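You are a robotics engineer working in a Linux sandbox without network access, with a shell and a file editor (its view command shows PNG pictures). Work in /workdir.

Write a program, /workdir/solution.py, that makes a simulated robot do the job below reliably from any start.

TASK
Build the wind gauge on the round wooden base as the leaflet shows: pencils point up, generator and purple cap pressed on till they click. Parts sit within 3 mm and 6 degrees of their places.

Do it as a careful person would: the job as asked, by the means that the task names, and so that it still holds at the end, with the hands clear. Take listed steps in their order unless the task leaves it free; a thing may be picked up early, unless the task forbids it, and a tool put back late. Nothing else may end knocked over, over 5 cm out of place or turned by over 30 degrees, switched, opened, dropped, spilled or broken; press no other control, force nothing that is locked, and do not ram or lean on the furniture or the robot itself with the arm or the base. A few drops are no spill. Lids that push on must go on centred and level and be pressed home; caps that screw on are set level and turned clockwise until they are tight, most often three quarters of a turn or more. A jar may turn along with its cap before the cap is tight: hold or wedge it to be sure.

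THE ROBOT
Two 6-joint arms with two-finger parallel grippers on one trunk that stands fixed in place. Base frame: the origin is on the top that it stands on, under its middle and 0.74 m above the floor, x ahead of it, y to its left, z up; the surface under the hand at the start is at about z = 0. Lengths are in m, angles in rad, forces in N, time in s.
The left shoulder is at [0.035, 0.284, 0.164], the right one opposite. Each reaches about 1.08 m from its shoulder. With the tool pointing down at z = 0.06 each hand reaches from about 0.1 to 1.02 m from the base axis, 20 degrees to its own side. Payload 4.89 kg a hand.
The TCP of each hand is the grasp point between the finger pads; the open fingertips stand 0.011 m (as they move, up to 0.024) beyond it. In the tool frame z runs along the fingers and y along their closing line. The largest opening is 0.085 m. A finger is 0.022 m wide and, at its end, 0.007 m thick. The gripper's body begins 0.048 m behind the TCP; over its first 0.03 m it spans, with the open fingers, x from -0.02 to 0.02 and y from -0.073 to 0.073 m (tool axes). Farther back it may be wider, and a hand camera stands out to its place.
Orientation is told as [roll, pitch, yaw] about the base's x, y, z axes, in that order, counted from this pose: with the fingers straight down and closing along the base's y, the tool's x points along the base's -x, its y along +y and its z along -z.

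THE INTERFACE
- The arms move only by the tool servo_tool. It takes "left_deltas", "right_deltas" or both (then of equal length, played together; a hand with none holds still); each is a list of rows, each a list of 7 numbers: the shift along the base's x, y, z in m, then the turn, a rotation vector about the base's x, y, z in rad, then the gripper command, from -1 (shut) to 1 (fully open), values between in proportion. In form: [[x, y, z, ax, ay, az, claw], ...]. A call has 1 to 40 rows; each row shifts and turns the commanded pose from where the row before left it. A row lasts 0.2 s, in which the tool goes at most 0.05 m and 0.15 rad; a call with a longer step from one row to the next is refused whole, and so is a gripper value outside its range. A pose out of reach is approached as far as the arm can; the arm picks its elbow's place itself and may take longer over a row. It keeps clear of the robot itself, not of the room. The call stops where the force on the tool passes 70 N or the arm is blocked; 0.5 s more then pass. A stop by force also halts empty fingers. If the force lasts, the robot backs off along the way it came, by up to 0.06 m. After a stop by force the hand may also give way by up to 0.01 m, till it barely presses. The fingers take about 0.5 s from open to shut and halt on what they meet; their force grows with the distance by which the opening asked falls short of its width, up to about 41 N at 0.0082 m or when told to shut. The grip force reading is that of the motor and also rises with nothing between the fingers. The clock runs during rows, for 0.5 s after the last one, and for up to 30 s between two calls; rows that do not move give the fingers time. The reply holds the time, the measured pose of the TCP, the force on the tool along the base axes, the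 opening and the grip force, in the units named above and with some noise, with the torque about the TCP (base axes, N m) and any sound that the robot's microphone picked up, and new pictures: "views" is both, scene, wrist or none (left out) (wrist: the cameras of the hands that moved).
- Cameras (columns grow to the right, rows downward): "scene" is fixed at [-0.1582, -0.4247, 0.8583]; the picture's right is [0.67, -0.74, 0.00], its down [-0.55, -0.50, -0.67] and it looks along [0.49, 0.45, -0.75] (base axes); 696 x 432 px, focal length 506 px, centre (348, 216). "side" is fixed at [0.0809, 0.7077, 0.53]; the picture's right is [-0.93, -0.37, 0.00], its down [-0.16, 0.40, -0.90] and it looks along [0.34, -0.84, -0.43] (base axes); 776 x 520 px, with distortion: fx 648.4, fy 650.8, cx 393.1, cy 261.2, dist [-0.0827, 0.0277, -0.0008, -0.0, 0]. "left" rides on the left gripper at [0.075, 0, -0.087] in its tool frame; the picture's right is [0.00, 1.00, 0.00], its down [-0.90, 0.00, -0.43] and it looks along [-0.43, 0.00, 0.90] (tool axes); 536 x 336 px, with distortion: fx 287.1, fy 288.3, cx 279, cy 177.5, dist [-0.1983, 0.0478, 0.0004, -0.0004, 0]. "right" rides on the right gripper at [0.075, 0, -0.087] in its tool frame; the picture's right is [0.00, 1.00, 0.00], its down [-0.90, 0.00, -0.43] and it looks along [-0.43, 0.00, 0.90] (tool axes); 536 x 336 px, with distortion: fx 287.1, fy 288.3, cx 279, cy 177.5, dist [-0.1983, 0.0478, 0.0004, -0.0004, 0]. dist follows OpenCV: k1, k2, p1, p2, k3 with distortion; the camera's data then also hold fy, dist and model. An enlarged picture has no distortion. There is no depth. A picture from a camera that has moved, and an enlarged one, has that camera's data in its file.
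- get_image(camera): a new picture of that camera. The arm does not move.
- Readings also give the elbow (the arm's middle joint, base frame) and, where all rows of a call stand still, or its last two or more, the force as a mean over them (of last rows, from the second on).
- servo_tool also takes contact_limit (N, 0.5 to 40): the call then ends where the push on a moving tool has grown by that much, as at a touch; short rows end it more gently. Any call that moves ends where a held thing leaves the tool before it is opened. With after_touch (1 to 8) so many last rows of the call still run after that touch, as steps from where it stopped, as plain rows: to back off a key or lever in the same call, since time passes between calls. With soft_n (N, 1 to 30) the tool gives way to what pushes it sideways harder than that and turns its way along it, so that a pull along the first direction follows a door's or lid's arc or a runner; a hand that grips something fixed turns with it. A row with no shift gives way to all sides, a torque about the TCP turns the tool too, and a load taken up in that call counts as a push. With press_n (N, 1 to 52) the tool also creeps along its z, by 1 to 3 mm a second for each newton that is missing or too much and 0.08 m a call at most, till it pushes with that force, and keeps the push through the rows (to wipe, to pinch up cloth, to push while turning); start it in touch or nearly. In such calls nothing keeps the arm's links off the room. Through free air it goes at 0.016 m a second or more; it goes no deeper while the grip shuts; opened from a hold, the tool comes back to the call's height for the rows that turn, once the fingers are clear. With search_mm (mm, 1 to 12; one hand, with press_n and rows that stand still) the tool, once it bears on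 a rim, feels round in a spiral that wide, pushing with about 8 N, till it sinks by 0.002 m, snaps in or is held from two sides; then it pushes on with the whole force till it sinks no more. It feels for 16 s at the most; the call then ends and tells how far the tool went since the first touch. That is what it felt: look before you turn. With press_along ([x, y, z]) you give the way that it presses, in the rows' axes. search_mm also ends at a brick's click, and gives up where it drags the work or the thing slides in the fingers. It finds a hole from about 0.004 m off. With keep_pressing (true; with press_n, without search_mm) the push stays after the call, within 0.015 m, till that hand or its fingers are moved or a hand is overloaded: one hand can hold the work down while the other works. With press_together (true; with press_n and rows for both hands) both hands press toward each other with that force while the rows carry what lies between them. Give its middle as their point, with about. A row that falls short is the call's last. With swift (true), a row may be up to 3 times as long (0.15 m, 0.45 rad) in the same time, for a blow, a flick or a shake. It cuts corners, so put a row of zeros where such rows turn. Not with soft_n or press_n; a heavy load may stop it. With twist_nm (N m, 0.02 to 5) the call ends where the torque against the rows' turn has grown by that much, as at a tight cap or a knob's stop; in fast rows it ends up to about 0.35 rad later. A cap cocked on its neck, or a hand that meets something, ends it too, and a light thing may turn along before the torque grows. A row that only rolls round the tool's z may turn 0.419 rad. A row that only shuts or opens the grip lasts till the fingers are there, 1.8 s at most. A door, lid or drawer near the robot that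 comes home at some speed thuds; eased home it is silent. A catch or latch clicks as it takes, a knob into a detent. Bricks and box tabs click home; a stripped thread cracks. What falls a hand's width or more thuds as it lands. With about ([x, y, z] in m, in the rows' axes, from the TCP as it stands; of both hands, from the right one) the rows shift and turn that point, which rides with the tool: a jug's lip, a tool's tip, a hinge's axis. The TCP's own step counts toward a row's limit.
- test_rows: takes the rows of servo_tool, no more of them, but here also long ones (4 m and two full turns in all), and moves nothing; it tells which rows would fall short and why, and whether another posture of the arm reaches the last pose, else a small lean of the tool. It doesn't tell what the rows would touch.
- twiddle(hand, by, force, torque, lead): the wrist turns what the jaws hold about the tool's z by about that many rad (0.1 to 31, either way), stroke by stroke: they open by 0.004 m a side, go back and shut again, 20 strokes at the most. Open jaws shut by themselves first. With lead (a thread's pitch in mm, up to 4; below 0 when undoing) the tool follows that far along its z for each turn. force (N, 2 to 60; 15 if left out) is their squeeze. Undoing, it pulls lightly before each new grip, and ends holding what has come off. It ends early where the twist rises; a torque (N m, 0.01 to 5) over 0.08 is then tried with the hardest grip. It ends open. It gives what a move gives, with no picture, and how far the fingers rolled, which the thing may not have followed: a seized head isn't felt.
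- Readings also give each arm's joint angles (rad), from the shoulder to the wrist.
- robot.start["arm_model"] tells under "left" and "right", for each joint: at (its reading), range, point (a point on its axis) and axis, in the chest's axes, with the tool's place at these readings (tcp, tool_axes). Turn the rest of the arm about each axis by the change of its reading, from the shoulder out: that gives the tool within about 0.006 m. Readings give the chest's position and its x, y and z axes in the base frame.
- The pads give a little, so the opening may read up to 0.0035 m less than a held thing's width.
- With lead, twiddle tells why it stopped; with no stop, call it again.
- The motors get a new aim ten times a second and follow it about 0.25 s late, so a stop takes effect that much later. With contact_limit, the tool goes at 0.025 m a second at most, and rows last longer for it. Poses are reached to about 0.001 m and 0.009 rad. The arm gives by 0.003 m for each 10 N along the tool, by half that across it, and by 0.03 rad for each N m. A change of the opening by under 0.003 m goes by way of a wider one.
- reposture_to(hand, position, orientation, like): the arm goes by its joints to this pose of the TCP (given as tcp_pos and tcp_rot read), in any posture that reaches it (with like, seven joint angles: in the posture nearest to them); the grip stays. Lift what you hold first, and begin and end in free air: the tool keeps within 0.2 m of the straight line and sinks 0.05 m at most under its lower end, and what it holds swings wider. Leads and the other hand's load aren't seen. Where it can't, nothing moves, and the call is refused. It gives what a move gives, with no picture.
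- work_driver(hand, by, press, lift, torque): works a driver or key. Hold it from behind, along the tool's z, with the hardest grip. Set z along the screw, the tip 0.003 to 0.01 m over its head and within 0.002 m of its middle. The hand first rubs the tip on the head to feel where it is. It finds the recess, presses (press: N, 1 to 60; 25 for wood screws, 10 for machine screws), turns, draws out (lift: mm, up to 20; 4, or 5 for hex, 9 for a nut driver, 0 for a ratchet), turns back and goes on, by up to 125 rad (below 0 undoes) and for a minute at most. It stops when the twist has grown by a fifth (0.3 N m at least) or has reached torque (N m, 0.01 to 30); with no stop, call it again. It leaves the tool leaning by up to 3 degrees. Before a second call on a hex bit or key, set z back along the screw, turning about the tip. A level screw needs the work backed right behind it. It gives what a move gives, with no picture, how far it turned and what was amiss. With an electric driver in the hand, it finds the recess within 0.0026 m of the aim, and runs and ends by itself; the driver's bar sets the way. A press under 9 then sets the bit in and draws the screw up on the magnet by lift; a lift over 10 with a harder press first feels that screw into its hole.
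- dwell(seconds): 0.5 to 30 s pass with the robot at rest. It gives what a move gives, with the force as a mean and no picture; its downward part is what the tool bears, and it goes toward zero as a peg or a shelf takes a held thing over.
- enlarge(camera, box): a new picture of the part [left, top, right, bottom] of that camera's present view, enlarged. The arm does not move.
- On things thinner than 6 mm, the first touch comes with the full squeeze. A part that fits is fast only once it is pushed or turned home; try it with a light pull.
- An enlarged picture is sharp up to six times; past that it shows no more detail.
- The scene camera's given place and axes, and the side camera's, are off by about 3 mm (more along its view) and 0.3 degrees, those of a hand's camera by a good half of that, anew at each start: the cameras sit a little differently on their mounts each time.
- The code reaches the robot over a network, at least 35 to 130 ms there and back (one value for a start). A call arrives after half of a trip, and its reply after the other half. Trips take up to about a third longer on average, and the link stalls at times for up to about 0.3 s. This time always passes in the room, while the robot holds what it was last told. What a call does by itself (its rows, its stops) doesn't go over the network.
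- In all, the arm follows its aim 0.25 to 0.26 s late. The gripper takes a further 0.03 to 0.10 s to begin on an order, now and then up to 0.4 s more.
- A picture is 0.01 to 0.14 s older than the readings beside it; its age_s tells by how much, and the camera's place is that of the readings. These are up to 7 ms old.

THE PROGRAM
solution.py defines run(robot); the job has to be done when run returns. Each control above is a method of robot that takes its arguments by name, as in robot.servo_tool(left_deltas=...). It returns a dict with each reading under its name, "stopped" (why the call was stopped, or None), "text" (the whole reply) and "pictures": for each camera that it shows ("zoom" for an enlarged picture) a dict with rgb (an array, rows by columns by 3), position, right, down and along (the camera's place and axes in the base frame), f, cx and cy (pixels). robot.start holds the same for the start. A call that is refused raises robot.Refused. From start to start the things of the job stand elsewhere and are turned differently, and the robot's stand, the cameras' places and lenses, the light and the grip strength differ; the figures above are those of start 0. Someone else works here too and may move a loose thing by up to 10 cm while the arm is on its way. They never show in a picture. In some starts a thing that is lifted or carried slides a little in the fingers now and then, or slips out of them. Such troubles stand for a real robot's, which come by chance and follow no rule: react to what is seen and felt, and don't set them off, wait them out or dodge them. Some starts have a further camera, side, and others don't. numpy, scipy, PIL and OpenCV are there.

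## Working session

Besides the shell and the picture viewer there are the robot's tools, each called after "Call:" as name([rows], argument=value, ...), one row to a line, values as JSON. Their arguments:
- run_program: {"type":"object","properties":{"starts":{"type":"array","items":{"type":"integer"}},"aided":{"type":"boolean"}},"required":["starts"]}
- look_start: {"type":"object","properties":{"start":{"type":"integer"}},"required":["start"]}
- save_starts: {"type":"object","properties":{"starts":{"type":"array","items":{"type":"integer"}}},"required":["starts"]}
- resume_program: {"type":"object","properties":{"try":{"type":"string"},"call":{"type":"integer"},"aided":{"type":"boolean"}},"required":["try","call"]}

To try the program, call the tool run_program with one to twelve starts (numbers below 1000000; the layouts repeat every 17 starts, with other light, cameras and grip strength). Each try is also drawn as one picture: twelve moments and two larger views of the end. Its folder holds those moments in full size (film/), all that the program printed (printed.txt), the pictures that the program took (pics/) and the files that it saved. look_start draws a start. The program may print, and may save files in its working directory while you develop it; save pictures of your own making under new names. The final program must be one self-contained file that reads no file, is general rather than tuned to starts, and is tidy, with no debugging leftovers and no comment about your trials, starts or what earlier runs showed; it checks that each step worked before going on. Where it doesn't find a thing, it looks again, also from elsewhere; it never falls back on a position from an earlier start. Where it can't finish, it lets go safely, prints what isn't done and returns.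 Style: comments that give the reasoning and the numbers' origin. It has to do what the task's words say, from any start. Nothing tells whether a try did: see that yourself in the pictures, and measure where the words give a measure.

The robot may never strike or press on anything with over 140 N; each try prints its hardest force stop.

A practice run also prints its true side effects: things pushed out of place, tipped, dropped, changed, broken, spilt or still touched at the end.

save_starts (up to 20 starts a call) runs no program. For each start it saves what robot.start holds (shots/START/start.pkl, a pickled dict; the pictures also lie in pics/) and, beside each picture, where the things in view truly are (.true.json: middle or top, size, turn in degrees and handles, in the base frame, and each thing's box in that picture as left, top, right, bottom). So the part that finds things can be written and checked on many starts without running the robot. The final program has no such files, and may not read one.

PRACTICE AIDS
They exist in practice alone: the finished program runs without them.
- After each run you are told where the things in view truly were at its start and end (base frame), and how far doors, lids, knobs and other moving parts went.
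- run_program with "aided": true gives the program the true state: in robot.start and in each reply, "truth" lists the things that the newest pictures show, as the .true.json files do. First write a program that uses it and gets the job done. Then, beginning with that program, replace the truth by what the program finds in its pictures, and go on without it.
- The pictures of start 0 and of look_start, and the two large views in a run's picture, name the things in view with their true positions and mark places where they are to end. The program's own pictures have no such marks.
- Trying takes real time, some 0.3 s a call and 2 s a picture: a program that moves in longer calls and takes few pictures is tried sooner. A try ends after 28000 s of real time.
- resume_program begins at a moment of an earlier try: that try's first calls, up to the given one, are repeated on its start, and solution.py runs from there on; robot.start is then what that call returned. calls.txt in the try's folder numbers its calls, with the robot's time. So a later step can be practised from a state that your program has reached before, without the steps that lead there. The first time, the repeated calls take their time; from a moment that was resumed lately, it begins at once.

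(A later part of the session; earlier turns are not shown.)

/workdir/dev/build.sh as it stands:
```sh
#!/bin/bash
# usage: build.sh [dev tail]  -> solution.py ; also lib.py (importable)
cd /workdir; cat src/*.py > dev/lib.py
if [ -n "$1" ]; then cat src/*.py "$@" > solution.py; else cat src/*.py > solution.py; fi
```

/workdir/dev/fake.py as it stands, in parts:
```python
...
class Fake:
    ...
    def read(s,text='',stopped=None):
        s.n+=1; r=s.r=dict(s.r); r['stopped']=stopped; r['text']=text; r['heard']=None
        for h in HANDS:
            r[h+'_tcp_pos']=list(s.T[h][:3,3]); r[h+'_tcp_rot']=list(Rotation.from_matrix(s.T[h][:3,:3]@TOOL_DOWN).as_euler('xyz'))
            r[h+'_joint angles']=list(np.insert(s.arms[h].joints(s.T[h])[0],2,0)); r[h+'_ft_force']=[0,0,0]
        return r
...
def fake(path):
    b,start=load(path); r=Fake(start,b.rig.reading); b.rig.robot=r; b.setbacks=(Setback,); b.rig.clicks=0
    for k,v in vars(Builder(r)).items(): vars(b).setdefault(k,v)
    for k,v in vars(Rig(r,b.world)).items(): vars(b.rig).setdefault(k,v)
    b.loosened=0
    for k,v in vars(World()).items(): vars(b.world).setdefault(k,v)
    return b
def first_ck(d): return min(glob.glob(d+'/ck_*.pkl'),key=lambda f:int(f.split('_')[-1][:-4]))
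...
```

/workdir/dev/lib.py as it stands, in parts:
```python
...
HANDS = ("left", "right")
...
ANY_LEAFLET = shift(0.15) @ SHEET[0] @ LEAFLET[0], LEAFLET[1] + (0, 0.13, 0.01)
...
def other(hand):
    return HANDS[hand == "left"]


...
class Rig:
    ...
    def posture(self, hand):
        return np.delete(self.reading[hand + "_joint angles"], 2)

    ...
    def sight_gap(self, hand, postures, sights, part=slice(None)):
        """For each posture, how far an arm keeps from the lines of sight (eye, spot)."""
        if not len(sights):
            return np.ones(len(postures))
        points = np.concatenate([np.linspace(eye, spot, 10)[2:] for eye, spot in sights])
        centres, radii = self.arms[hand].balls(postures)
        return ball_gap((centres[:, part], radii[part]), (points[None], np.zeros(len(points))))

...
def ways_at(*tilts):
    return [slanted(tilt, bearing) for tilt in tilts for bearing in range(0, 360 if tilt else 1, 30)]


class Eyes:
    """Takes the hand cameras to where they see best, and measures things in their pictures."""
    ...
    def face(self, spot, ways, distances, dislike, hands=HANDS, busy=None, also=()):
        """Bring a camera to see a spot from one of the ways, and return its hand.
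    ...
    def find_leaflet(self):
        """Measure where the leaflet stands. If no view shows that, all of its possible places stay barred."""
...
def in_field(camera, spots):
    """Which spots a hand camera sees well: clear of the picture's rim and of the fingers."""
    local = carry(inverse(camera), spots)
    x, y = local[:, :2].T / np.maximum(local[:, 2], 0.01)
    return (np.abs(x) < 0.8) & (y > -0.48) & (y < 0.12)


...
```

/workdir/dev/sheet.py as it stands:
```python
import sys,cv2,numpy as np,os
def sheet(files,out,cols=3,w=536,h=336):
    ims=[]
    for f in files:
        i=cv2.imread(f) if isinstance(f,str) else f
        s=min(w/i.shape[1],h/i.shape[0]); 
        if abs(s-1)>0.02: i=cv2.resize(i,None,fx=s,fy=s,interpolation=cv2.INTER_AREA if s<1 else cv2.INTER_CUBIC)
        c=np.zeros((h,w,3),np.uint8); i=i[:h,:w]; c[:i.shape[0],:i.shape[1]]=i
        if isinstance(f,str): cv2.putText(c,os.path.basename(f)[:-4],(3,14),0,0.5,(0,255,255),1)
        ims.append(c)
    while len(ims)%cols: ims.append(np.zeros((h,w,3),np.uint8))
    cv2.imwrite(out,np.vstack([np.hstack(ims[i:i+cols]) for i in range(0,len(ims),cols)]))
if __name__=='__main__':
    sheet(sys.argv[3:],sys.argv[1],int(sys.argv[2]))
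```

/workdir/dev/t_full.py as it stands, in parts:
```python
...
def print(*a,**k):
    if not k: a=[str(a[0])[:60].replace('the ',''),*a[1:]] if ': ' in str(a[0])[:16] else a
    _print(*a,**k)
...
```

```bash
cd /workdir && cat /tmp/fk_22.txt | cut -c1-140 | head -40; grep -n "no leaflet" -B8 -A5 dev/*.py | head -60; cat src/60_eyes.py
```

```text
== 22
  push [  19.43 -246.68   22.19] mouth0.5 ('left', array([  70.09, -233.1 ,   58.42]), array([-84.46, -22.63,   0.  ]))
scoop 4: the scoop had to be moved to get a grip on it
  calls 445 sim 998 cpu 70
dev/fake.py-67-    n=int(n)%17
dev/fake.py-68-    tr=[t for f in glob.glob(f'/workdir/shots/{n}/pics/*true.json') for t in (lambda j:j if isinstance(j,list) else j['things'])(json.load(open(f))) if 'leaflet' in t['name']]
dev/fake.py-69-    return (tr[0]['centre'],tr[0]['yaw']+90) if tr else {11:([0.55,0.14,0],-2),5:([0.596,0.266,0],4)}.get(n)
dev/fake.py-70-def start_of(n):
dev/fake.py-71-    d=glob.glob(f'/workdir/runs/023_start{n}') or glob.glob(f'/workdir/runs/019_start{n}')
dev/fake.py-72-    b=fake(first_ck(d[0])); w=b.world; t=true_leaflet(n)
dev/fake.py-73-    if t:
dev/fake.py-74-        pose=shift(*(np.array(t[0])*(1,1,0)-w.foot))@turn(Z,t[1]*DEG)@shift(-0.0965)@SHEET[0]; w.leaflet=pose@LEAFLET[0],LEAFLET[1]
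dev/fake.py:75:    else: w.leaflet=ANY_LEAFLET; print('no leaflet')
dev/fake.py-76-    return b
dev/fake.py-77-_cu=Eyes.close_up
dev/fake.py-78-def cu(s,things,*a):
dev/fake.py-79-    try: return _cu(s,things,*a)
dev/fake.py-80-    except Setback:
# --------------------------------------------------------------------------------------------
# Looking

def ways_at(*tilts):
    return [slanted(tilt, bearing) for tilt in tilts for bearing in range(0, 360 if tilt else 1, 30)]


class Eyes:
    """Takes the hand cameras to where they see best, and measures things in their pictures."""

    def __init__(self, rig):
        self.rig, self.world = rig, rig.world
        self.recent = []  # the wide pictures of the present search
        self.blanks = []  # spots that caught the eye, but where no part was found

    def face(self, spot, ways, distances, dislike, hands=HANDS, busy=None, also=()):
        """Bring a camera to see a spot from one of the ways, and return its hand.

        dislike(way, camera pose) is a cost. The other arm gets out of the way of the spot and of
        what is also to be seen; but if it is busy, it stays, and room is left for those postures.
        """
        rig, options = self.rig, []
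        choices = list(itertools.product(ways, distances, np.arange(8) * 45 * DEG))
        obstacles = rig.obstacles()
        for hand in hands:
            tools = np.array([rig.aim(hand, spot, *choice) for choice in choices])
            postures = rig.arms[hand].joints(tools)
            gaps = rig.clearance(hand, postures, obstacles, busy)
            for index in np.flatnonzero(gaps > rig.MARGIN):
                posture, camera = postures[index], tools[index] @ rig.mounts[hand]
                cost = effort(posture - rig.posture(hand)) + rig.strain(hand, posture)
                options.append((cost + dislike(choices[index][0], camera), hand, posture, camera[:3, 3]))
        for _, hand, posture, eye in sorted(options, key=lambda option: option[0])[:30]:
            sights = [(eye, each) for each in (spot, *also)]
            blocked = rig.sight_gap(hand, [posture], sights[:1], Arm.INNER)[0] < 0
            still = None if busy is None else other(hand)
            aside = rig.posture(still) if still else rig.aside(other(hand), [posture], sights)
            with suppress(Setback):
                if aside is not None and not blocked and rig.travel({other(hand): aside, hand: posture}, still):
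                    rig.rest()
                    return hand
        raise Setback("no camera can get a view of that spot")

    def close_up(self, things, seen_from, margin, zone=None, hands=HANDS, busy=None):
        """A picture of things (or of what of them is in a zone), from another way than the given views'."""
        points = np.concatenate([thing.points() for thing in things])
        normals = np.concatenate([thing.normals() for thing in things])
        if zone is not None:
            inside = length(points - zone[0]) < zone[1]
            points, normals = points[inside], normals[inside]
        spot, radius = (points.min(0) + points.max(0)) / 2, length(np.ptp(points, axis=0)) / 2
        some = slice(None, None, len(points) // 120 + 1)
        blockers = self.world.near(spot, 0.1)
        fixed = [self.rig.outline(hand) for hand in HANDS if hand not in hands]

        @lru_cache(None)
        def dislike_way(*way):
            eye = spot + 0.2 * np.array(way)
            shown = in_sight((points + 0.5 * MM * normals)[some], eye, fixed, blockers)
            shown &= Boxes([self.world.mat()]).free_share(points[some] + 2 * MM * Z, eye) == 1
            area = np.mean(shown * np.maximum(normals[some] @ way, 0))
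            # Most edges stand upright, and those tell nothing new from the opposite side.
            alike = [4 * (sight @ way) ** 2 + 3 * (unit(np.cross(Z, sight)) @ unit(np.cross(Z, way))) ** 2
                     for sight in (unit(view.eye - spot) for view in seen_from)]
            return -3 * np.log(area + 0.01) + max(alike, default=0)

        def dislike(way, camera):
            return dislike_way(*way) + 6 * length(camera[:3, 3] - spot)

        hand = self.face(spot, ways_at(0, 30, 50, 68), (0.17, 0.22, 0.3), dislike, hands, busy)
        return self.rig.snap(hand, points_round(spot, 0.8 * radius + margin))

    def refit(self, thing, views, reach, *firmnesses):
        """Correct a thing's pose by the views. Returns how well each of them bears it out."""
        blockers = self.world.near(thing.middle, 0.12, [thing])
        # Where few edges show, quite another pose may meet them as well: a looser fit has to do better.
        fits = [(1.5 * MM, firmnesses[0] + stiffness(0.75 * MM, DEG)), *((reach, each) for each in firmnesses)]
        poses = [fit(thing.shape, thing.pose, views, *each, blockers) for each in fits]
        pose = poses[np.argmax([evidence(thing.shape, pose, views, blockers) - 4 * rank ** 2
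                                for rank, pose in enumerate(poses)])]
        thing.pose = thing.kind.aligned(pose, thing.pose)
        return [each.mean() if len(each) > 10 else np.nan for each in support(thing.shape, pose, views, blockers)]

    # The base

    def start_pictures(self):
        """The start's pictures; and then, if more are wanted, those of the hands as they turn."""
        yield self.rig.robot.start["pictures"].values()
        for angle, hand in itertools.product((50, -100, 50), HANDS):
            self.rig.glide(hand, self.rig.pose(hand) @ turn(Z, angle * DEG), 0.025)
            yield self.rig.robot.get_image(camera=hand)["pictures"].values()

    def find_base(self):
        """Find the tower's base, and with it the room."""
        for pictures in self.start_pictures():
            for spot in base_sightings(pictures)[:3]:
                self.world.foot = spot
                with suppress(Setback):
                    hand = self.face(spot, ways_at(0, 15), (0.38,), lambda *_: 0)
                    view = self.rig.snap(hand, points_round(spot, 0.09))
                    base = recognise(BASE, "wood", [view], spot, self.world)
                    # The leaflet shows the base with one socket ahead; only then do the stops fit it.
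                    pose = BASE.aligned(base.pose, turn(Z, -90 * DEG))
                    base = Thing(BASE, shift(*pose[:2, 3], MAT_TOP) @ turn(Z, heading(pose[:3, 0])))
                    if likeness(base, view, ()) > 0.25 and self.calibrate(base) > 0.55:
                        self.world.furnish(base)
                        return base
        raise Setback("the wooden base is nowhere to be seen")

    def calibrate(self, base):
        """Measure the base together with the errors of both cameras' mounts. Tells how well all agree."""
        spot, views = carry(base.pose, (0, 0, 0.025)), []
        self.world.foot = spot * (1, 1, 0)

        def alike(_, camera):
            return 3 * max([(np.trace(camera[:3, :3].T @ view.camera[:3, :3]) + 1) / 4
                            for view in views if view.hand == hand], default=0)

        # Near and far views part a camera's shift from its tilt; slanted ones tell its depth.
        steep, slanting = ways_at(0, 15), (ways_at(45), (0.25, 0.29))
        for hand in HANDS:
            for ways, distances in (steep, (0.38,)), slanting, (steep, (0.2, 0.23)), slanting:
                self.face(spot, ways, distances, alike, [hand])
                views.append(self.rig.snap(hand, points_round(spot, 0.055)))
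        base.pose, self.rig.mount_errors = calibrate(base.shape, base.pose, views)
        return min(each.mean() for each in support(base.shape, base.pose, views))

    def find_leaflet(self):
        """Measure where the leaflet stands. If no view shows that, all of its possible places stay barred."""
        spot = self.world.foot + (0.24, 0, 0.12)
        spots = np.concatenate([np.linspace(spot + rise - 0.3 * Y, spot + rise + 0.3 * Y, 7)
                                for rise in np.outer((-1, 0, 1), (0.07, 0, 0.12))])
        ways = [slanted(tilt, bearing) for tilt in (35, 45, 55) for bearing in (165, 180, 195)]
        for hand in 2 * HANDS:
            with suppress(Setback):
                self.face(spot, ways, (0.42, 0.48), lambda _, eye: -in_field(eye, spots).sum() / 2, [hand], also=spots)
                score, pose = leaflet_sighting(self.rig.snap(hand), self.world.foot)
                if score > 0.7:  # a clear view gives over 0.9
                    self.world.leaflet = pose @ LEAFLET[0], LEAFLET[1]
                    return
                self.rig.mark_tried(hand, self.rig.pose(hand))

    # The loose parts

    def update(self, part, views, likely):
        """Recognise a known part anew. Tells whether the views show it; a single one may have it in the shade."""
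        others = copy(self.world)
        others.things = [thing for thing in self.world.things if thing is not part]
        found = recognise(part.kind, part.colour, views, part.middle, others, [part.pose, *likely])
        part.pose, part.evidence = found.pose, found.evidence
        scores = [likeness(part, view, others.near(part.middle, 0.1)) for view in views]
        return not mean_of_known(scores) < (0.4 if len(views) == 1 else 0.5)

    def inspect(self, part):
        """Measure a loose part in two close-ups, which are returned, and make sure of what lies round it."""
        self.recent, views, earlier = [], [], part.pose
        for margin in 0.02, 0.01:
            views.insert(0, self.close_up([part], views, margin))
            if self.update(part, views, [earlier] * (len(views) - 1)):
                self.review(views[0].hand, part.middle, part)
            else:
                self.world.forget(part)
            if part not in self.world.things:
                raise Setback(f"the {part.kind.name} is not where it was seen")
        return views

    def identify(self, hand, spot, colours, likely=()):
        """Enlarge a spot, and enter the part of one of the colours that shows there. Returns it, or None."""
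        world, radius = self.world, max(length(KIT[colour][0].shape.half) for colour in colours)
        zoom = self.rig.snap(hand, points_round(spot, 1.2 * radius + 0.015))
        others = [view for view in self.recent if view.shows(points_round(spot, 0.02)).all()
                  and angle_between(view.eye - spot, zoom.eye - spot) > 12 * DEG]
        views = [zoom, *sorted(others, key=lambda view: length(view.eye - spot))[:2]]
        if colours == ("yellow",):
            likely = [*likely, *(thing.pose for thing in world.near(spot, 0.06) if thing.kind is HOLDER)]
        found = [recognise(KIT[colour][0], colour, views, spot, world, likely) for colour in colours]
        for part in sorted(found, key=lambda part: -part.evidence):
            twins = [twin for twin in world.loose(part.colour)
                     if length(twin.middle - part.middle) < 1.8 * part.shape.half.min()]
            if twins:  # it was known already, but its pose left some of it unexplained
                self.update(twins[0], views, [part.pose])
                return twins[0]
            # The mat's lines and rim can pass for half of a grey part's outline, which is some 70 points.
            needed = 0 if part.colour not in GREYS else 40 if world.shortage(part.colour) > 0 else 75
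            if part.evidence > needed and likeness(part, zoom, world.near(spot, 0.1)) > 0.55:
                weakest = min(world.loose(part.colour), key=lambda each: each.evidence, default=part)
                if world.shortage(part.colour) <= 0 and weakest.evidence < needed:
                    world.things.remove(weakest)
                world.things.append(part)
                return part
        return None

    def review(self, hand, around=None, spare=None):
        """Bring what is known of the loose parts up to date with a wide picture, which is returned.

        This may be limited to the surroundings of a spot, and may spare a part.
        """
        world, view, tried = self.world, self.rig.snap(hand), []
        self.recent.append(view)

        def matters(spot):
            return in_plan(view.camera, spot[None])[0] and (around is None or length(spot - around) < 0.13)

        def is_new(spot, colours):
            spots = tried + ([] if any(world.shortage(colour) > 0 for colour in colours) else self.blanks)
            return all(length(spot - each) > 0.012 for each in spots)

        for part in world.loose():
            if part is not spare and matters(part.middle):
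                if likeness(part, view, world.near(part.middle, 0.1, [part])) < 0.4:
                    world.forget(part)
                    self.identify(hand, part.middle, (part.colour,), [part.pose])
        while news := [stray for stray in strays(view, world) if matters(stray[0]) and is_new(*stray)]:
            tried.append(news[0][0])
            if not self.identify(hand, *news[0]):
                self.blanks.append(tried[-1])
        return view

    def scan(self, spots, until=lambda: False):
        """Review the bench from above, place by place, until all the spots have shown or all is well."""
        self.recent = []
        while len(spots) and not until():
            crowd = length(spots[:, None] - spots) < 0.11
            aimed = crowd[np.argmax(crowd.sum(1) + 30 * length(spots - spots.mean(0)))]
            middle = spots[aimed].mean(0)

            def uncovered(_, camera):  # by chance, a second scan looks from elsewhere
                return self.rig.random.random() / 2 - in_plan(camera, spots).sum() / 30

            with suppress(Setback):
                view = self.review(self.face(middle, ways_at(0, 25), (0.34,), uncovered))
                spots = spots[~(view.shows(spots) & in_plan(view.camera, spots))]
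            away = length(spots - middle)
            spots = spots[away > max(0.04, away.min(initial=1))]

    def search(self):
        """Look for the missing parts: round where they were seen last, then all over, twice."""
        world, spots = self.world, self.world.work_area()
        for colour, around in list(world.last_seen.items()):
            self.scan(spots[length((spots - around)[:, :2]) < 0.14], lambda: world.shortage(colour) <= 0)
        world.last_seen = {}
        for _ in range(2):
            self.scan(spots, lambda: max(map(world.shortage, KIT)) <= 0)


def mean_of_known(scores):
    return np.nan if np.isnan(scores).all() else np.nanmean(scores)


def in_field(camera, spots):
    """Which spots a hand camera sees well: clear of the picture's rim and of the fingers."""
    local = carry(inverse(camera), spots)
    x, y = local[:, :2].T / np.maximum(local[:, 2], 0.01)
    return (np.abs(x) < 0.8) & (y > -0.48) & (y < 0.12)


def in_plan(camera, spots):
    """Which spots of the bench it sees so, and not too flatly."""
    return in_field(camera, spots) & (unit(camera[:3, 3] - spots)[:, 2] > 0.7)


def points_round(spot, radius):
    return spot + radius * np.r_[np.eye(3), -np.eye(3)]
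```

```bash
cd /workdir && cat dev/fake.py dev/e_fake.py
```

```text
# kinematic stand-in for the robot: no vision, no physics; tests the planning
from ld import *
import io,contextlib
class Fake:
    class Refused(Exception): pass
    def __init__(s,start,reading):
        s.start=start; s.arms={h:Arm(start,h) for h in HANDS}; s.r=dict(reading); s.n=0; s.t=0; s.width={}; s.worst=[]
        s.T={h:frame(Rotation.from_euler('xyz',reading[h+'_tcp_rot']).as_matrix()@TOOL_DOWN,reading[h+'_tcp_pos']) for h in HANDS}
    def read(s,text='',stopped=None):
        s.n+=1; r=s.r=dict(s.r); r['stopped']=stopped; r['text']=text; r['heard']=None
        for h in HANDS:
            r[h+'_tcp_pos']=list(s.T[h][:3,3]); r[h+'_tcp_rot']=list(Rotation.from_matrix(s.T[h][:3,:3]@TOOL_DOWN).as_euler('xyz'))
            r[h+'_joint angles']=list(np.insert(s.arms[h].joints(s.T[h])[0],2,0)); r[h+'_ft_force']=[0,0,0]
        return r
    def dwell(s,seconds): s.t+=1; return s.read()
    def servo_tool(s,**k):
        h='left' if 'left_deltas' in k else 'right'; rows=np.array(k[h+'_deltas']); s.t+=0.2*len(rows)+0.5; text=''
        assert length(rows[:,:3]).max()<=0.05 and length(rows[:,3:6]).max()<=0.15,rows
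        o=other(h); ob=s.arms[o].bulk(s.arms[o].joints(s.T[o]))
        for row in rows:
            T=moved(s.T[h],row[:6]); q=s.arms[h].joints(T)
            if np.isnan(q).any(): text='out of reach (limits)'; s.worst.append(f'limit {h} {s.arms[h].joints(s.T[h])[0]} {[sys._getframe(i).f_code.co_name for i in (2,3,4)]}'); break
            g=ball_gap(s.arms[h].bulk(q),ob)[0]
            if g<-0.004 and not s.meeting: s.worst.append(f'arms {g*1000:.0f}')
            s.T[h]=T
        s.r[h+'_opening']=max((rows[-1,6]+1)/2*FULL_OPENING,s.width.get(h,0))
        return s.read(text)
    meeting=False
class FV:
    def __init__(s,rig,hand): s.hand=hand; s.camera=rig.pose(hand)@rig.mounts[hand]; s.eye=s.camera[:3,3]
    def shows(s,p,b=()): return np.ones(len(p),bool)
Rig.snap=lambda s,hand,points=None: FV(s,hand)
Eyes.refit=lambda s,t,views,*a: [1.0]*len(views)
Eyes.update=lambda s,*a: True
Eyes.review=lambda s,hand,*a: FV(s.rig,hand)
Rig.trim=lambda *a: None
def _press(s,hand,way,force,most):
    st=CUR.get('step')
    if force>2: s.glide(hand,moved(s.pose(hand),way*max(most-3*MM,0))); s.clicks+=1
    else: s.glide(hand,moved(s.pose(hand),way*0.008))
Rig.press=_press
CUR={}
_co=Builder.close_on
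def co(s,part,hold): s.rig.robot.width[hold.hand]=hold.grip.width; _co(s,part,hold)
Builder.close_on=co
_lg=Builder.let_go
def lg(s,hand,op): s.rig.robot.width[hand]=0; _lg(s,hand,op)
Builder.let_go=lg
_ho=Builder.hand_over
def ho(s,*a):
    s.rig.robot.meeting=True
    try: _ho(s,*a)
    finally: s.rig.robot.meeting=False
Builder.hand_over=ho
def fake(path):
    b,start=load(path); r=Fake(start,b.rig.reading); b.rig.robot=r; b.setbacks=(Setback,); b.rig.clicks=0
    for k,v in vars(Builder(r)).items(): vars(b).setdefault(k,v)
    for k,v in vars(Rig(r,b.world)).items(): vars(b.rig).setdefault(k,v)
    b.loosened=0
    for k,v in vars(World()).items(): vars(b.world).setdefault(k,v)
    return b
def first_ck(d): return min(glob.glob(d+'/ck_*.pkl'),key=lambda f:int(f.split('_')[-1][:-4]))
def desc(h):
    T=h.tool; return f"{h.hand} w{h.grip.width/MM:.0f} lean{np.degrees(angle_between(T[:3,2],-Z)):.0f} az{np.degrees(heading(T[:3,2])):.0f} tip{carry(h.in_part,[0,0,tip_reach(h.grip.width)])/MM} gap{h.gap/MM:.0f} so{h.standoff} c{h.cost:.1f}+{h.grip.cost(h.depth):.1f}"
import json
def true_leaflet(n):
    n=int(n)%17
    tr=[t for f in glob.glob(f'/workdir/shots/{n}/pics/*true.json') for t in (lambda j:j if isinstance(j,list) else j['things'])(json.load(open(f))) if 'leaflet' in t['name']]
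    return (tr[0]['centre'],tr[0]['yaw']+90) if tr else {11:([0.55,0.14,0],-2),5:([0.596,0.266,0],4)}.get(n)
def start_of(n):
    d=glob.glob(f'/workdir/runs/023_start{n}') or glob.glob(f'/workdir/runs/019_start{n}')
    b=fake(first_ck(d[0])); w=b.world; t=true_leaflet(n)
    if t:
        pose=shift(*(np.array(t[0])*(1,1,0)-w.foot))@turn(Z,t[1]*DEG)@shift(-0.0965)@SHEET[0]; w.leaflet=pose@LEAFLET[0],LEAFLET[1]
    else: w.leaflet=ANY_LEAFLET; print('no leaflet')
    return b
_cu=Eyes.close_up
def cu(s,things,*a):
    try: return _cu(s,things,*a)
    except Setback:
        if len(things)>1: print('  (no second view)')
        raise
Eyes.close_up=cu
_pp=plan_push
def plan_push(rig,part,d):
    r=_pp(rig,part,d); print('  push',(part.middle-rig.world.foot)*1000,'mouth%.1f'%part.pose[2,1],r and (r[0],(r[1][:3,3]-rig.world.foot)*1000,(r[2]-r[1])[:3,3]*1000)); return r
import ld; ld.plan_push=plan_push
from fake import *
Builder.ATTEMPTS=5
for n in sys.argv[1:]:
    b=start_of(n); t0=time.time(); print('==',n,flush=True)
    for step in b.steps:
        if not b.persist(step.title,b.attempt):
            b.persist('free',b.free_hands); p=b.world.loose(step.colour)[0]; p.pose,p.loose,step.part=step.seat,False,p
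        if b.rig.robot.worst: print(step.title,b.rig.robot.worst[:4]); b.rig.robot.worst=[]
    b.persist('back',b.stand_back)
    print('  calls',b.rig.robot.n,'sim',round(b.rig.robot.t),'cpu',round(time.time()-t0),flush=True)
```

```bash
cd /workdir && cat src/50_rig.py
```

```text
# --------------------------------------------------------------------------------------------
# Moving the arms

def other(hand):
    return HANDS[hand == "left"]


def line(start, end, step=0.01):
    """Poses along the straight way from start to end, without the start."""
    way = difference(start, end)
    count = int(np.ceil(max(length(way[:3]) / step, length(way[3:]) / (4 * step), 1e-6)))
    return [moved(start, way * i / count) for i in range(1, count + 1)]


def sweep(start, end):
    """Postures on the straight way between two."""
    return np.linspace(start, end, int(effort(end - start) / 0.018) + 2)


def effort(changes):
    """Roughly how far the hand goes for changes of the joints: each counts by its lever."""
    return length(changes * np.array([0.6, 0.6, 0.5, 0.3, 0.25, 0.1]))


class Rig:
    """Both arms with their readings, their paths through the room and their cameras."""
    MARGIN = 0.02  # kept on the way, since the arms lag and cut corners
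    LEAST = 0.004  # kept where they stop
    IDLE_OPENING = 0.044  # the widest that the balls round a hand take in

    def __init__(self, robot, world):
        self.robot, self.world, self.reading = robot, world, robot.start
        self.arms = {hand: Arm(robot.start, hand) for hand in HANDS}
        self.claws = dict.fromkeys(HANDS, 2 * self.IDLE_OPENING / FULL_OPENING - 1)
        self.loads = dict.fromkeys(HANDS)  # (thing, its pose in the tool frame)
        self.mounts = {hand: inverse(self.pose(hand)) @ camera_frame(robot.start["pictures"][hand])
                       for hand in HANDS}
        self.mount_errors = {hand: np.eye(4) for hand in HANDS}
        self.clicks = 0  # heard so far
        self.tried = {hand: [] for hand in HANDS}  # the postures planned for the present step so far
        self.random = np.random.default_rng(0)

    # Readings

    def pose(self, hand):
        axes = Rotation.from_euler("xyz", self.reading[hand + "_tcp_rot"]).as_matrix()
        return frame(axes @ TOOL_DOWN, self.reading[hand + "_tcp_pos"])

    def posture(self, hand):
        return np.delete(self.reading[hand + "_joint angles"], 2)

    def opening(self, hand):
        return self.reading[hand + "_opening"]

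    def outline(self, hand):
        """What of an arm can hide things: its hand's pose and opening, and the balls round its links."""
        centres, radii = self.arms[hand].balls(self.posture(hand))
        return self.pose(hand), self.opening(hand), centres[0, Arm.LINKS], radii[Arm.LINKS]

    def listen(self, reply):
        self.clicks += "snap" in str(reply.get("heard"))
        return reply

    def note(self, reading):
        """Keep a reading; what the hands hold goes along with them."""
        self.reading = self.listen(reading)
        for hand, load in self.loads.items():
            if load:
                load[0].pose = self.pose(hand) @ load[1]

    def rest(self):
        self.note(self.robot.dwell(seconds=0.5))

    def check_load(self, hand):
        """Fingers that come to the opening asked of them have lost their part."""
        empty = self.opening(hand) < (self.claws[hand] + 1) / 2 * FULL_OPENING + 1.5 * MM
        if self.loads[hand] and (empty or "left the tool" in str(self.reading.get("stopped"))):
            (part, _), self.loads[hand] = self.loads[hand], None
            if not self.loads[other(hand)]:
                self.world.forget(part)
            self.set_fingers(hand, min(self.opening(hand) + 0.014, self.IDLE_OPENING))  # it may still lie between them
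            raise Setback(f"the {part.kind.name} slipped out of the {hand} hand")

    # Plain moves

    def play(self, hand, poses, pause=0, **options):
        """Take a hand through the poses, a row for each. Tells why it stopped early, if it did."""
        poses = [self.pose(hand), *poses]
        steps = [difference(*pair) for pair in zip(poses, poses[1:])] + [np.zeros(6)] * pause
        rows = [[*map(float, step), self.claws[hand]] for step in steps]
        for first in range(0, len(rows), 40):
            self.note(self.robot.servo_tool(**{hand + "_deltas": rows[first:first + 40]}, **options))
            self.check_load(hand)
            if self.reading["stopped"] or "out of reach" in self.reading["text"]:
                return self.reading["stopped"] or "out of reach"
        return None

    def glide(self, hand, pose, step=0.01, wait=0, **options):
        """A straight move, by so much a row, after some rows at rest.

        With soft_n the arm lands within 0.3 mm, against 1 mm without; at 30 N it never gives way.
        """
        now = self.pose(hand)
        return self.play(hand, [now] * wait + line(now, pose, step), pause=1, soft_n=30, **options)

    def feel_to(self, hand, pose, step=0.004, wait=0):
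        """A slow straight move that ends at a touch. Tells whether it got there."""
        return not self.glide(hand, pose, step, wait, contact_limit=5)

    def trim(self, hand, pose, way, point, tolerance):
        """Bring a hand onto the line through a pose, until a point that rides with it is within tolerance.

        Rows that press land within 0.1 mm sideways; at 1 N the hand creeps on by 0.3 mm a row.
        """
        for _ in range(3):
            now = self.pose(hand)
            miss = carry(now @ inverse(pose), point) - point
            if length(np.cross(miss, way)) < tolerance and length(difference(now, pose)[3:]) < 0.6 * DEG:
                break
            self.play(hand, line(now, moved(pose, way * (miss @ way))), pause=1,
                      press_n=1, press_along=list(map(float, way)))

    def press(self, hand, way, force, most):
        """Push along a way with a force until the hand sinks no more, or has sunk by the most."""
        start, sunk = self.pose(hand)[:3, 3], [-1.0, 0.0]
        while sunk[-2] + 0.3 * MM < sunk[-1] < most:
            # The rows move a little, for only then does a call end at a slip.
            poses = [moved(self.pose(hand), way * row * 0.1 * MM) for row in range(1, 7)]
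            stopped = self.play(hand, poses, press_n=force, press_along=list(map(float, way)))
            sunk.append(most if stopped else (self.pose(hand)[:3, 3] - start) @ way)

    def withdraw(self, hand, way, least=0.02):
        """Move straight along a way, at least so far, until the arm is in the clear."""
        poses = [moved(self.pose(hand), way * (least + more)) for more in np.arange(8) * 0.015]
        gaps = self.clearance(hand, self.arms[hand].joints(poses), self.obstacles(), self.posture(other(hand)))
        return self.glide(hand, poses[np.argmax(np.minimum(gaps, 3 * self.LEAST))])

    def order_fingers(self, hand, opening):
        """Set the opening that the next rows ask for."""
        self.claws[hand] = float(np.clip(2 * opening / FULL_OPENING - 1, -1, 1))

    def set_fingers(self, hand, opening):
        self.order_fingers(hand, opening)
        self.play(hand, [], pause=3)

    def squeeze(self, hand, width):
        """Close on a part of that width; from 16 mm on, that is with the full force.

        Fingers that were told to shut would, after a slip, snap onto what the part was to go over.
        """
        self.set_fingers(hand, width / 2 if width > 6 * MM else 0)

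    # Clearance

    def balls(self, hand, postures):
        """The balls round an arm and round what it holds."""
        centres, radii = self.arms[hand].bulk(postures)
        if not self.loads[hand]:
            return centres, radii
        thing, held = self.loads[hand]
        middles = self.arms[hand].tool(postures) @ np.r_[carry(held, thing.shape.middle), 1]
        return (np.concatenate([centres, middles[:, None, :3]], 1),
                np.r_[radii, length(thing.shape.half)])

    def obstacles(self, without=()):
        held = [load[0] for load in self.loads.values() if load]
        return Boxes(self.world.boxes([*held, *without]))

    def clearance(self, hand, postures, obstacles, beside=None, at_work=False):
        """For each posture, the least gap to the room, the arm itself and the other arm.

        Unless postures of the other arm are given beside, only its base counts. A hand at work
        is checked against the room more finely elsewhere.
        """
        postures = np.reshape(postures, (-1, 6))
        gaps = np.full(len(postures), -1.0)
        valid = ~np.isnan(postures[:, 0])
        if valid.any():
            centres, radii = self.balls(hand, postures[valid])
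            bare = len(Arm.BULK)
            own = self.arms[hand].own_clearance(centres[:, :bare], radii[:bare])
            # The shoulder has no choice but to swing a few millimetres over the bench's things.
            far, reach = centres[:, Arm.COLUMN.stop:], radii[Arm.COLUMN.stop:]
            room = np.minimum(obstacles.distance(far), far[..., 2] - MAT_TOP) - reach
            room[:, :Arm.SHOULDER_BALLS] += 2 * self.MARGIN
            if at_work:
                room = room[:, :bare + Arm.HAND.start - Arm.COLUMN.stop]
            near, sizes = self.balls(other(hand), self.posture(other(hand)) if beside is None else beside)
            part = Arm.COLUMN if beside is None else slice(None)
            between = ball_gap((centres, radii), pooled(near[:, part], sizes[part]))
            gaps[valid] = np.min([own, room.min(1), between], 0)
        return gaps

    def standoffs(self, hand, ways, obstacles):
        """For each way, given as poses back from a hold: the first that is in the clear, and a cost."""
        postures = self.arms[hand].joints(ways).reshape(*ways.shape[:2], 6)
        costs, found = self.strain(hand, postures[:, 0]), np.full(len(ways), -1)
        least = self.clearance(hand, postures[:, 0], obstacles, at_work=True)
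        for index in range(1, ways.shape[1]):
            smooth = np.abs(postures[:, index] - postures[:, 0]).max(1) < 1
            open_ = np.flatnonzero((found < 0) & (least > self.LEAST) & smooth)
            found[open_[self.clearance(hand, postures[open_, index], obstacles) > 2 * self.LEAST]] = index - 1
        return found, np.where(found >= 0, costs + 0.1 * found + 0.008 / np.maximum(least, 1e-6), np.inf)

    def strain(self, hand, postures):
        """A cost that grows as the joints near their limits, or a posture that has been tried already."""
        spare = np.minimum(postures - Arm.LIMITS[:, 0], Arm.LIMITS[:, 1] - postures)
        alike = sum(np.exp(-(effort(postures - tried) / 0.25) ** 2) for tried in self.tried[hand])
        return np.nan_to_num(np.sum(0.02 / (spare + 0.01), -1) + 1.5 * alike, nan=np.inf)

    def mark_tried(self, hand, pose):
        self.tried[hand].append(self.arms[hand].joints(pose)[0])

    def sight_gap(self, hand, postures, sights, part=slice(None)):
        """For each posture, how far an arm keeps from the lines of sight (eye, spot)."""
        if not len(sights):
            return np.ones(len(postures))
        points = np.concatenate([np.linspace(eye, spot, 10)[2:] for eye, spot in sights])
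        centres, radii = self.arms[hand].balls(postures)
        return ball_gap((centres[:, part], radii[part]), (points[None], np.zeros(len(points))))

    # Paths

    def route(self, hand, start, goal, beside, margin):
        """A clear path as a list of postures, or None. Trees of paths grow from both ends till they meet."""
        arm, obstacles, ends = self.arms[hand], self.obstacles(), np.array([start, goal])
        if self.clearance(hand, goal, obstacles, beside, at_work=True)[0] < 0:
            return None
        gaps = self.clearance(hand, ends, obstacles, beside)

        def advance(origin, target):
            """How far the straight way is clear. A tight end may be left or neared by degrees."""
            postures = sweep(origin, target)
            needed = np.min(gaps - 0.002 + 0.1 * effort(postures[:, None] - ends), 1, initial=margin)
            for first in range(1, len(postures), 16):
                some = slice(first, first + 16)
                blocked = self.clearance(hand, postures[some], obstacles, beside) < needed[some]
                if blocked.any():
                    return postures[max(first + np.argmax(blocked) - 2, 0)]
            return target

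        def grow(tree, target):
            path = tree[np.argmin(effort([path[-1] for path in tree] - target))]
            tree.append([*path, advance(path[-1], target)])
            return tree[-1]

        # The first targets are the other end and the ends lifted; then chance takes over.
        tools, trees = arm.tool(ends), ([[start]], [[goal]])
        targets = np.concatenate([ends[::-1]] + [arm.joints(lifted) for rise in (0.04, 0.1, 0.18)
                                                 for lifted in (shift(z=rise) @ tools, tools @ shift(z=-rise))])
        for count in range(400 if margin < self.MARGIN else 100):
            mine, theirs = trees[count % 2], trees[1 - count % 2]
            target = targets[count] if count < len(targets) else np.nan * start
            if np.isnan(target).any():
                target = self.random.normal(mine[self.random.integers(len(mine))][-1], 0.4)
            paths = [grow(mine, np.clip(target, *(Arm.LIMITS + (0.1, -0.1)).T))]
            paths.insert(1 - count % 2, grow(theirs, paths[0][-1]))
            if paths[0][-1] is paths[1][-1]:
                path, short = paths[0] + paths[1][-2::-1], [start]
                while path:  # skip the stops that aren't needed
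                    skip = next((i for i in range(len(path) - 1, 0, -1) if advance(short[-1], path[i]) is path[i]), 0)
                    short, path = [*short, path[skip]], path[skip + 1:]
                return short
        return None

    def follow(self, hand, path):
        """Drive along a path of postures, at up to 0.03 m and 0.12 rad a row."""
        arm, poses = self.arms[hand], []
        for start, end in zip(path, path[1:]):
            fine = arm.tool(np.linspace(start, end, 41))
            steps = np.array([difference(*pair) for pair in zip(fine, fine[1:])])
            rows = np.r_[0, np.cumsum(np.max([length(steps[:, :3]) / 0.03, length(steps[:, 3:]) / 0.12,
                                              np.full(40, np.abs(end - start).max() / 40 / 0.13)], 0))]
            # Two rows at rest in each corner let the lagging arm catch up.
            marks = np.r_[np.linspace(0, rows[-1], int(rows[-1]) + 2)[1:], rows[-1], rows[-1]]
            shares = np.interp(marks, rows, np.linspace(0, 1, 41))
            poses += list(arm.tool(start + shares[:, None] * (end - start)))
        stopped = self.play(hand, poses)
        miss = difference(self.pose(hand), poses[-1])
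        if length(miss[:3]) > 0.012 or length(miss[3:]) > 0.06:
            raise Setback(f"the {hand} arm fell short of its goal: {stopped}")

    def retreats(self, hand, now):
        """Postures with the hand well above the bench and pointing down, nearest to a given one first."""
        bends = (-0.6, 1.85), (-0.6, 2.25), (-0.3, 1.85), (-0.3, 2.25), (0, 1.6), (0, 1.95), (0.3, 1.3), (0.3, 1.6)
        postures = np.array([(pan * DEG, lift, elbow, lift + elbow, np.pi / 2, now[5])
                             for pan in range(-120, 76, 15) for lift, elbow in bends])
        gaps = self.clearance(hand, postures, self.obstacles())
        order = np.argsort(effort(postures - now) - 5 * np.minimum(gaps, 0.06))
        return postures[order[gaps[order] > self.MARGIN]]

    def aside(self, hand, busy, sights=()):
        """A posture that leaves room for the other arm's postures and its lines of sight, or None."""
        postures = np.r_[[self.posture(hand)], self.retreats(hand, self.posture(hand))]
        gaps = ball_gap(self.balls(hand, postures), pooled(*self.balls(other(hand), busy)))
        in_sight = self.sight_gap(hand, postures, sights) < 0.005
        for fit in (gaps > 1.5 * self.MARGIN) & ~in_sight, gaps > 1.5 * self.MARGIN, gaps > self.LEAST:
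            if fit.any():
                return postures[np.argmax(fit)]
        return None

    def travel(self, goals, still=None):
        """Take both arms to their goal postures, one after the other. Tells whether there is a way."""
        orders = [[(hand, goals[hand]) for hand in order] for order in (list(goals), list(goals)[::-1])]
        for (first, goal), then in list(orders):  # or one steps back while the other passes
            step_back = self.aside(first, sweep(self.posture(then[0]), then[1])[::4])
            if step_back is not None and first != still:
                orders.append([(first, step_back), then, (first, goal)])
        for margin, order in itertools.product((self.MARGIN, 2 * self.LEAST), orders):
            now, paths = {hand: self.posture(hand) for hand in HANDS}, []
            for hand, goal in order:
                if np.abs(goal - now[hand]).max() > 0.004:
                    paths.append((hand, self.route(hand, now[hand], goal, now[other(hand)], margin)))
                    if paths[-1][1] is None:
                        break
                    now[hand] = goal
            else:
                for hand, path in paths:
                    self.follow(hand, path)
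                return True
        return False

    def try_to_go(self, hand, pose, later):
        """Take a hand to a pose, with the other arm out of the way of that and of the later poses."""
        postures = self.arms[hand].joints([pose, *later])
        aside = None if np.isnan(postures).any() else self.aside(other(hand), postures)
        return aside is not None and self.travel({other(hand): aside, hand: postures[0]})

    def go(self, hand, pose, later=()):
        if not self.try_to_go(hand, pose, later):
            raise Setback(f"there is no clear way for the {hand} hand")

    def make_room(self, hand, postures):
        """Take the other arm aside, should it be in the way of an arm's postures."""
        idle = other(hand)
        if not self.clearance(idle, self.posture(idle), self.obstacles(), postures)[0] > self.LEAST:
            aside = self.aside(idle, postures)
            if aside is None or not self.travel({idle: aside, hand: self.posture(hand)}, hand):
                raise Setback(f"the {idle} arm cannot make room")

    # Cameras

    def aim(self, hand, spot, way, distance, roll):
        """The tool pose whose camera sees the spot from that way, above the open fingers' tips."""
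        sight = self.mounts[hand][:3, :3] @ unit([0, -0.22, 1])
        axes = swing(-Z, -way) @ turn(Z, roll) @ swing(TOOL_DOWN @ sight, -Z) @ frame(TOOL_DOWN)
        return shift(*(spot + distance * way)) @ axes @ shift(*-self.mounts[hand][:3, 3])

    def snap(self, hand, points=None):
        """An enlarged picture that takes in the points as far as the camera sees them, or all it sees."""
        lens = self.robot.start["pictures"][hand]
        low, high = np.zeros(2), np.array(lens["rgb"].shape[1::-1])
        if points is not None:
            pixels = lens_pixels(lens, carry(inverse(self.pose(hand) @ self.mounts[hand]), points))
            first, last = np.clip([pixels.min(0), pixels.max(0)], 0, high)
            half = np.maximum((last - first) / 2, high / 12)  # six times is the sharpest
            middle = np.clip((first + last) / 2, half, high - half)
            low, high = middle - half, middle + half
        reply = self.listen(self.robot.enlarge(camera=hand, box=[round(v) for v in (*low, *high)]))
        arms = [self.outline(each) for each in HANDS]
        return View(reply["pictures"]["zoom"], hand, self.mounts[hand], self.mount_errors[hand], arms)
```

```bash
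cd /workdir && cat > dev/e_leaf2.py <<'E'
from fake import *
import ld
for d in sorted(glob.glob('/workdir/runs/031_start*')):
    b=fake(first_ck(d)); w=b.world; w.leaflet=ANY_LEAFLET; rig=b.rig
    # start from a calibration-like posture
    spot=w.foot+(0,0,0.025)
    for h in HANDS: b.eyes.face(spot,ways_at(45),(0.25,0.29),lambda *_:0,[h])
    log=[]
    def ls(view,foot):
        spot = w.foot + (0.24, 0, 0.12)
        spots = np.concatenate([np.linspace(spot + rise - 0.3 * Y, spot + rise + 0.3 * Y, 7) for rise in np.outer((-1, 0, 1), (0.07, 0, 0.12))])
        o=other(view.hand)
        g=[rig.sight_gap(o,[rig.posture(o)],[(view.eye,s)])[0] for s in spots]
        log.append(f"{view.hand[0]} in{in_field(view.camera,spots).sum()} hid{sum(x<0 for x in g)}"); return 0,None
    ld.leaflet_sighting=ls; Eyes.find_leaflet.__globals__['leaflet_sighting']=ls
    t=time.time(); b.eyes.find_leaflet(); print(d[-7:],log,round(time.time()-t),flush=True)
E
timeout 400 dev/py dev/e_leaf2.py
```

```text
start68 ['l in15 hid0', 'r in16 hid0', 'l in15 hid0', 'r in15 hid0'] 1
start70 ['l in15 hid0', 'r in15 hid0', 'l in14 hid0', 'r in15 hid0'] 1
start71 ['l in15 hid0', 'r in16 hid0', 'l in15 hid0', 'r in15 hid0'] 1
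start73 ['l in15 hid0', 'r in15 hid0', 'l in14 hid0', 'r in15 hid0'] 1
start75 ['l in16 hid0', 'r in15 hid0', 'l in15 hid0', 'r in15 hid0'] 1
start76 ['l in15 hid0', 'r in15 hid0', 'l in14 hid0', 'r in15 hid0'] 1
start77 ['l in15 hid0', 'r in15 hid0', 'l in14 hid0', 'r in15 hid0'] 1
start78 ['l in15 hid0', 'r in15 hid0', 'l in14 hid0', 'r in15 hid0'] 1
start80 ['l in15 hid0', 'r in16 hid0', 'l in15 hid0', 'r in15 hid0'] 1
start82 ['l in15 hid0', 'r in15 hid0', 'l in15 hid0', 'r in15 hid0'] 1
start83 ['l in16 hid0', 'r in16 hid0', 'l in15 hid0', 'r in15 hid0'] 1
start84 ['l in16 hid0', 'r in15 hid0', 'l in15 hid0', 'r in15 hid0'] 1
```

```bash
cd /workdir && rm -rf /tmp/src_bak9 && cp -r src /tmp/src_bak9 && dev/build.sh dev/harness.py dev/t_full.py && python -c "import ast;ast.parse(open('solution.py').read())"; df -h /workdir | tail -1
```

```text
/dev/vda        252G   22G   60G  27% /
```

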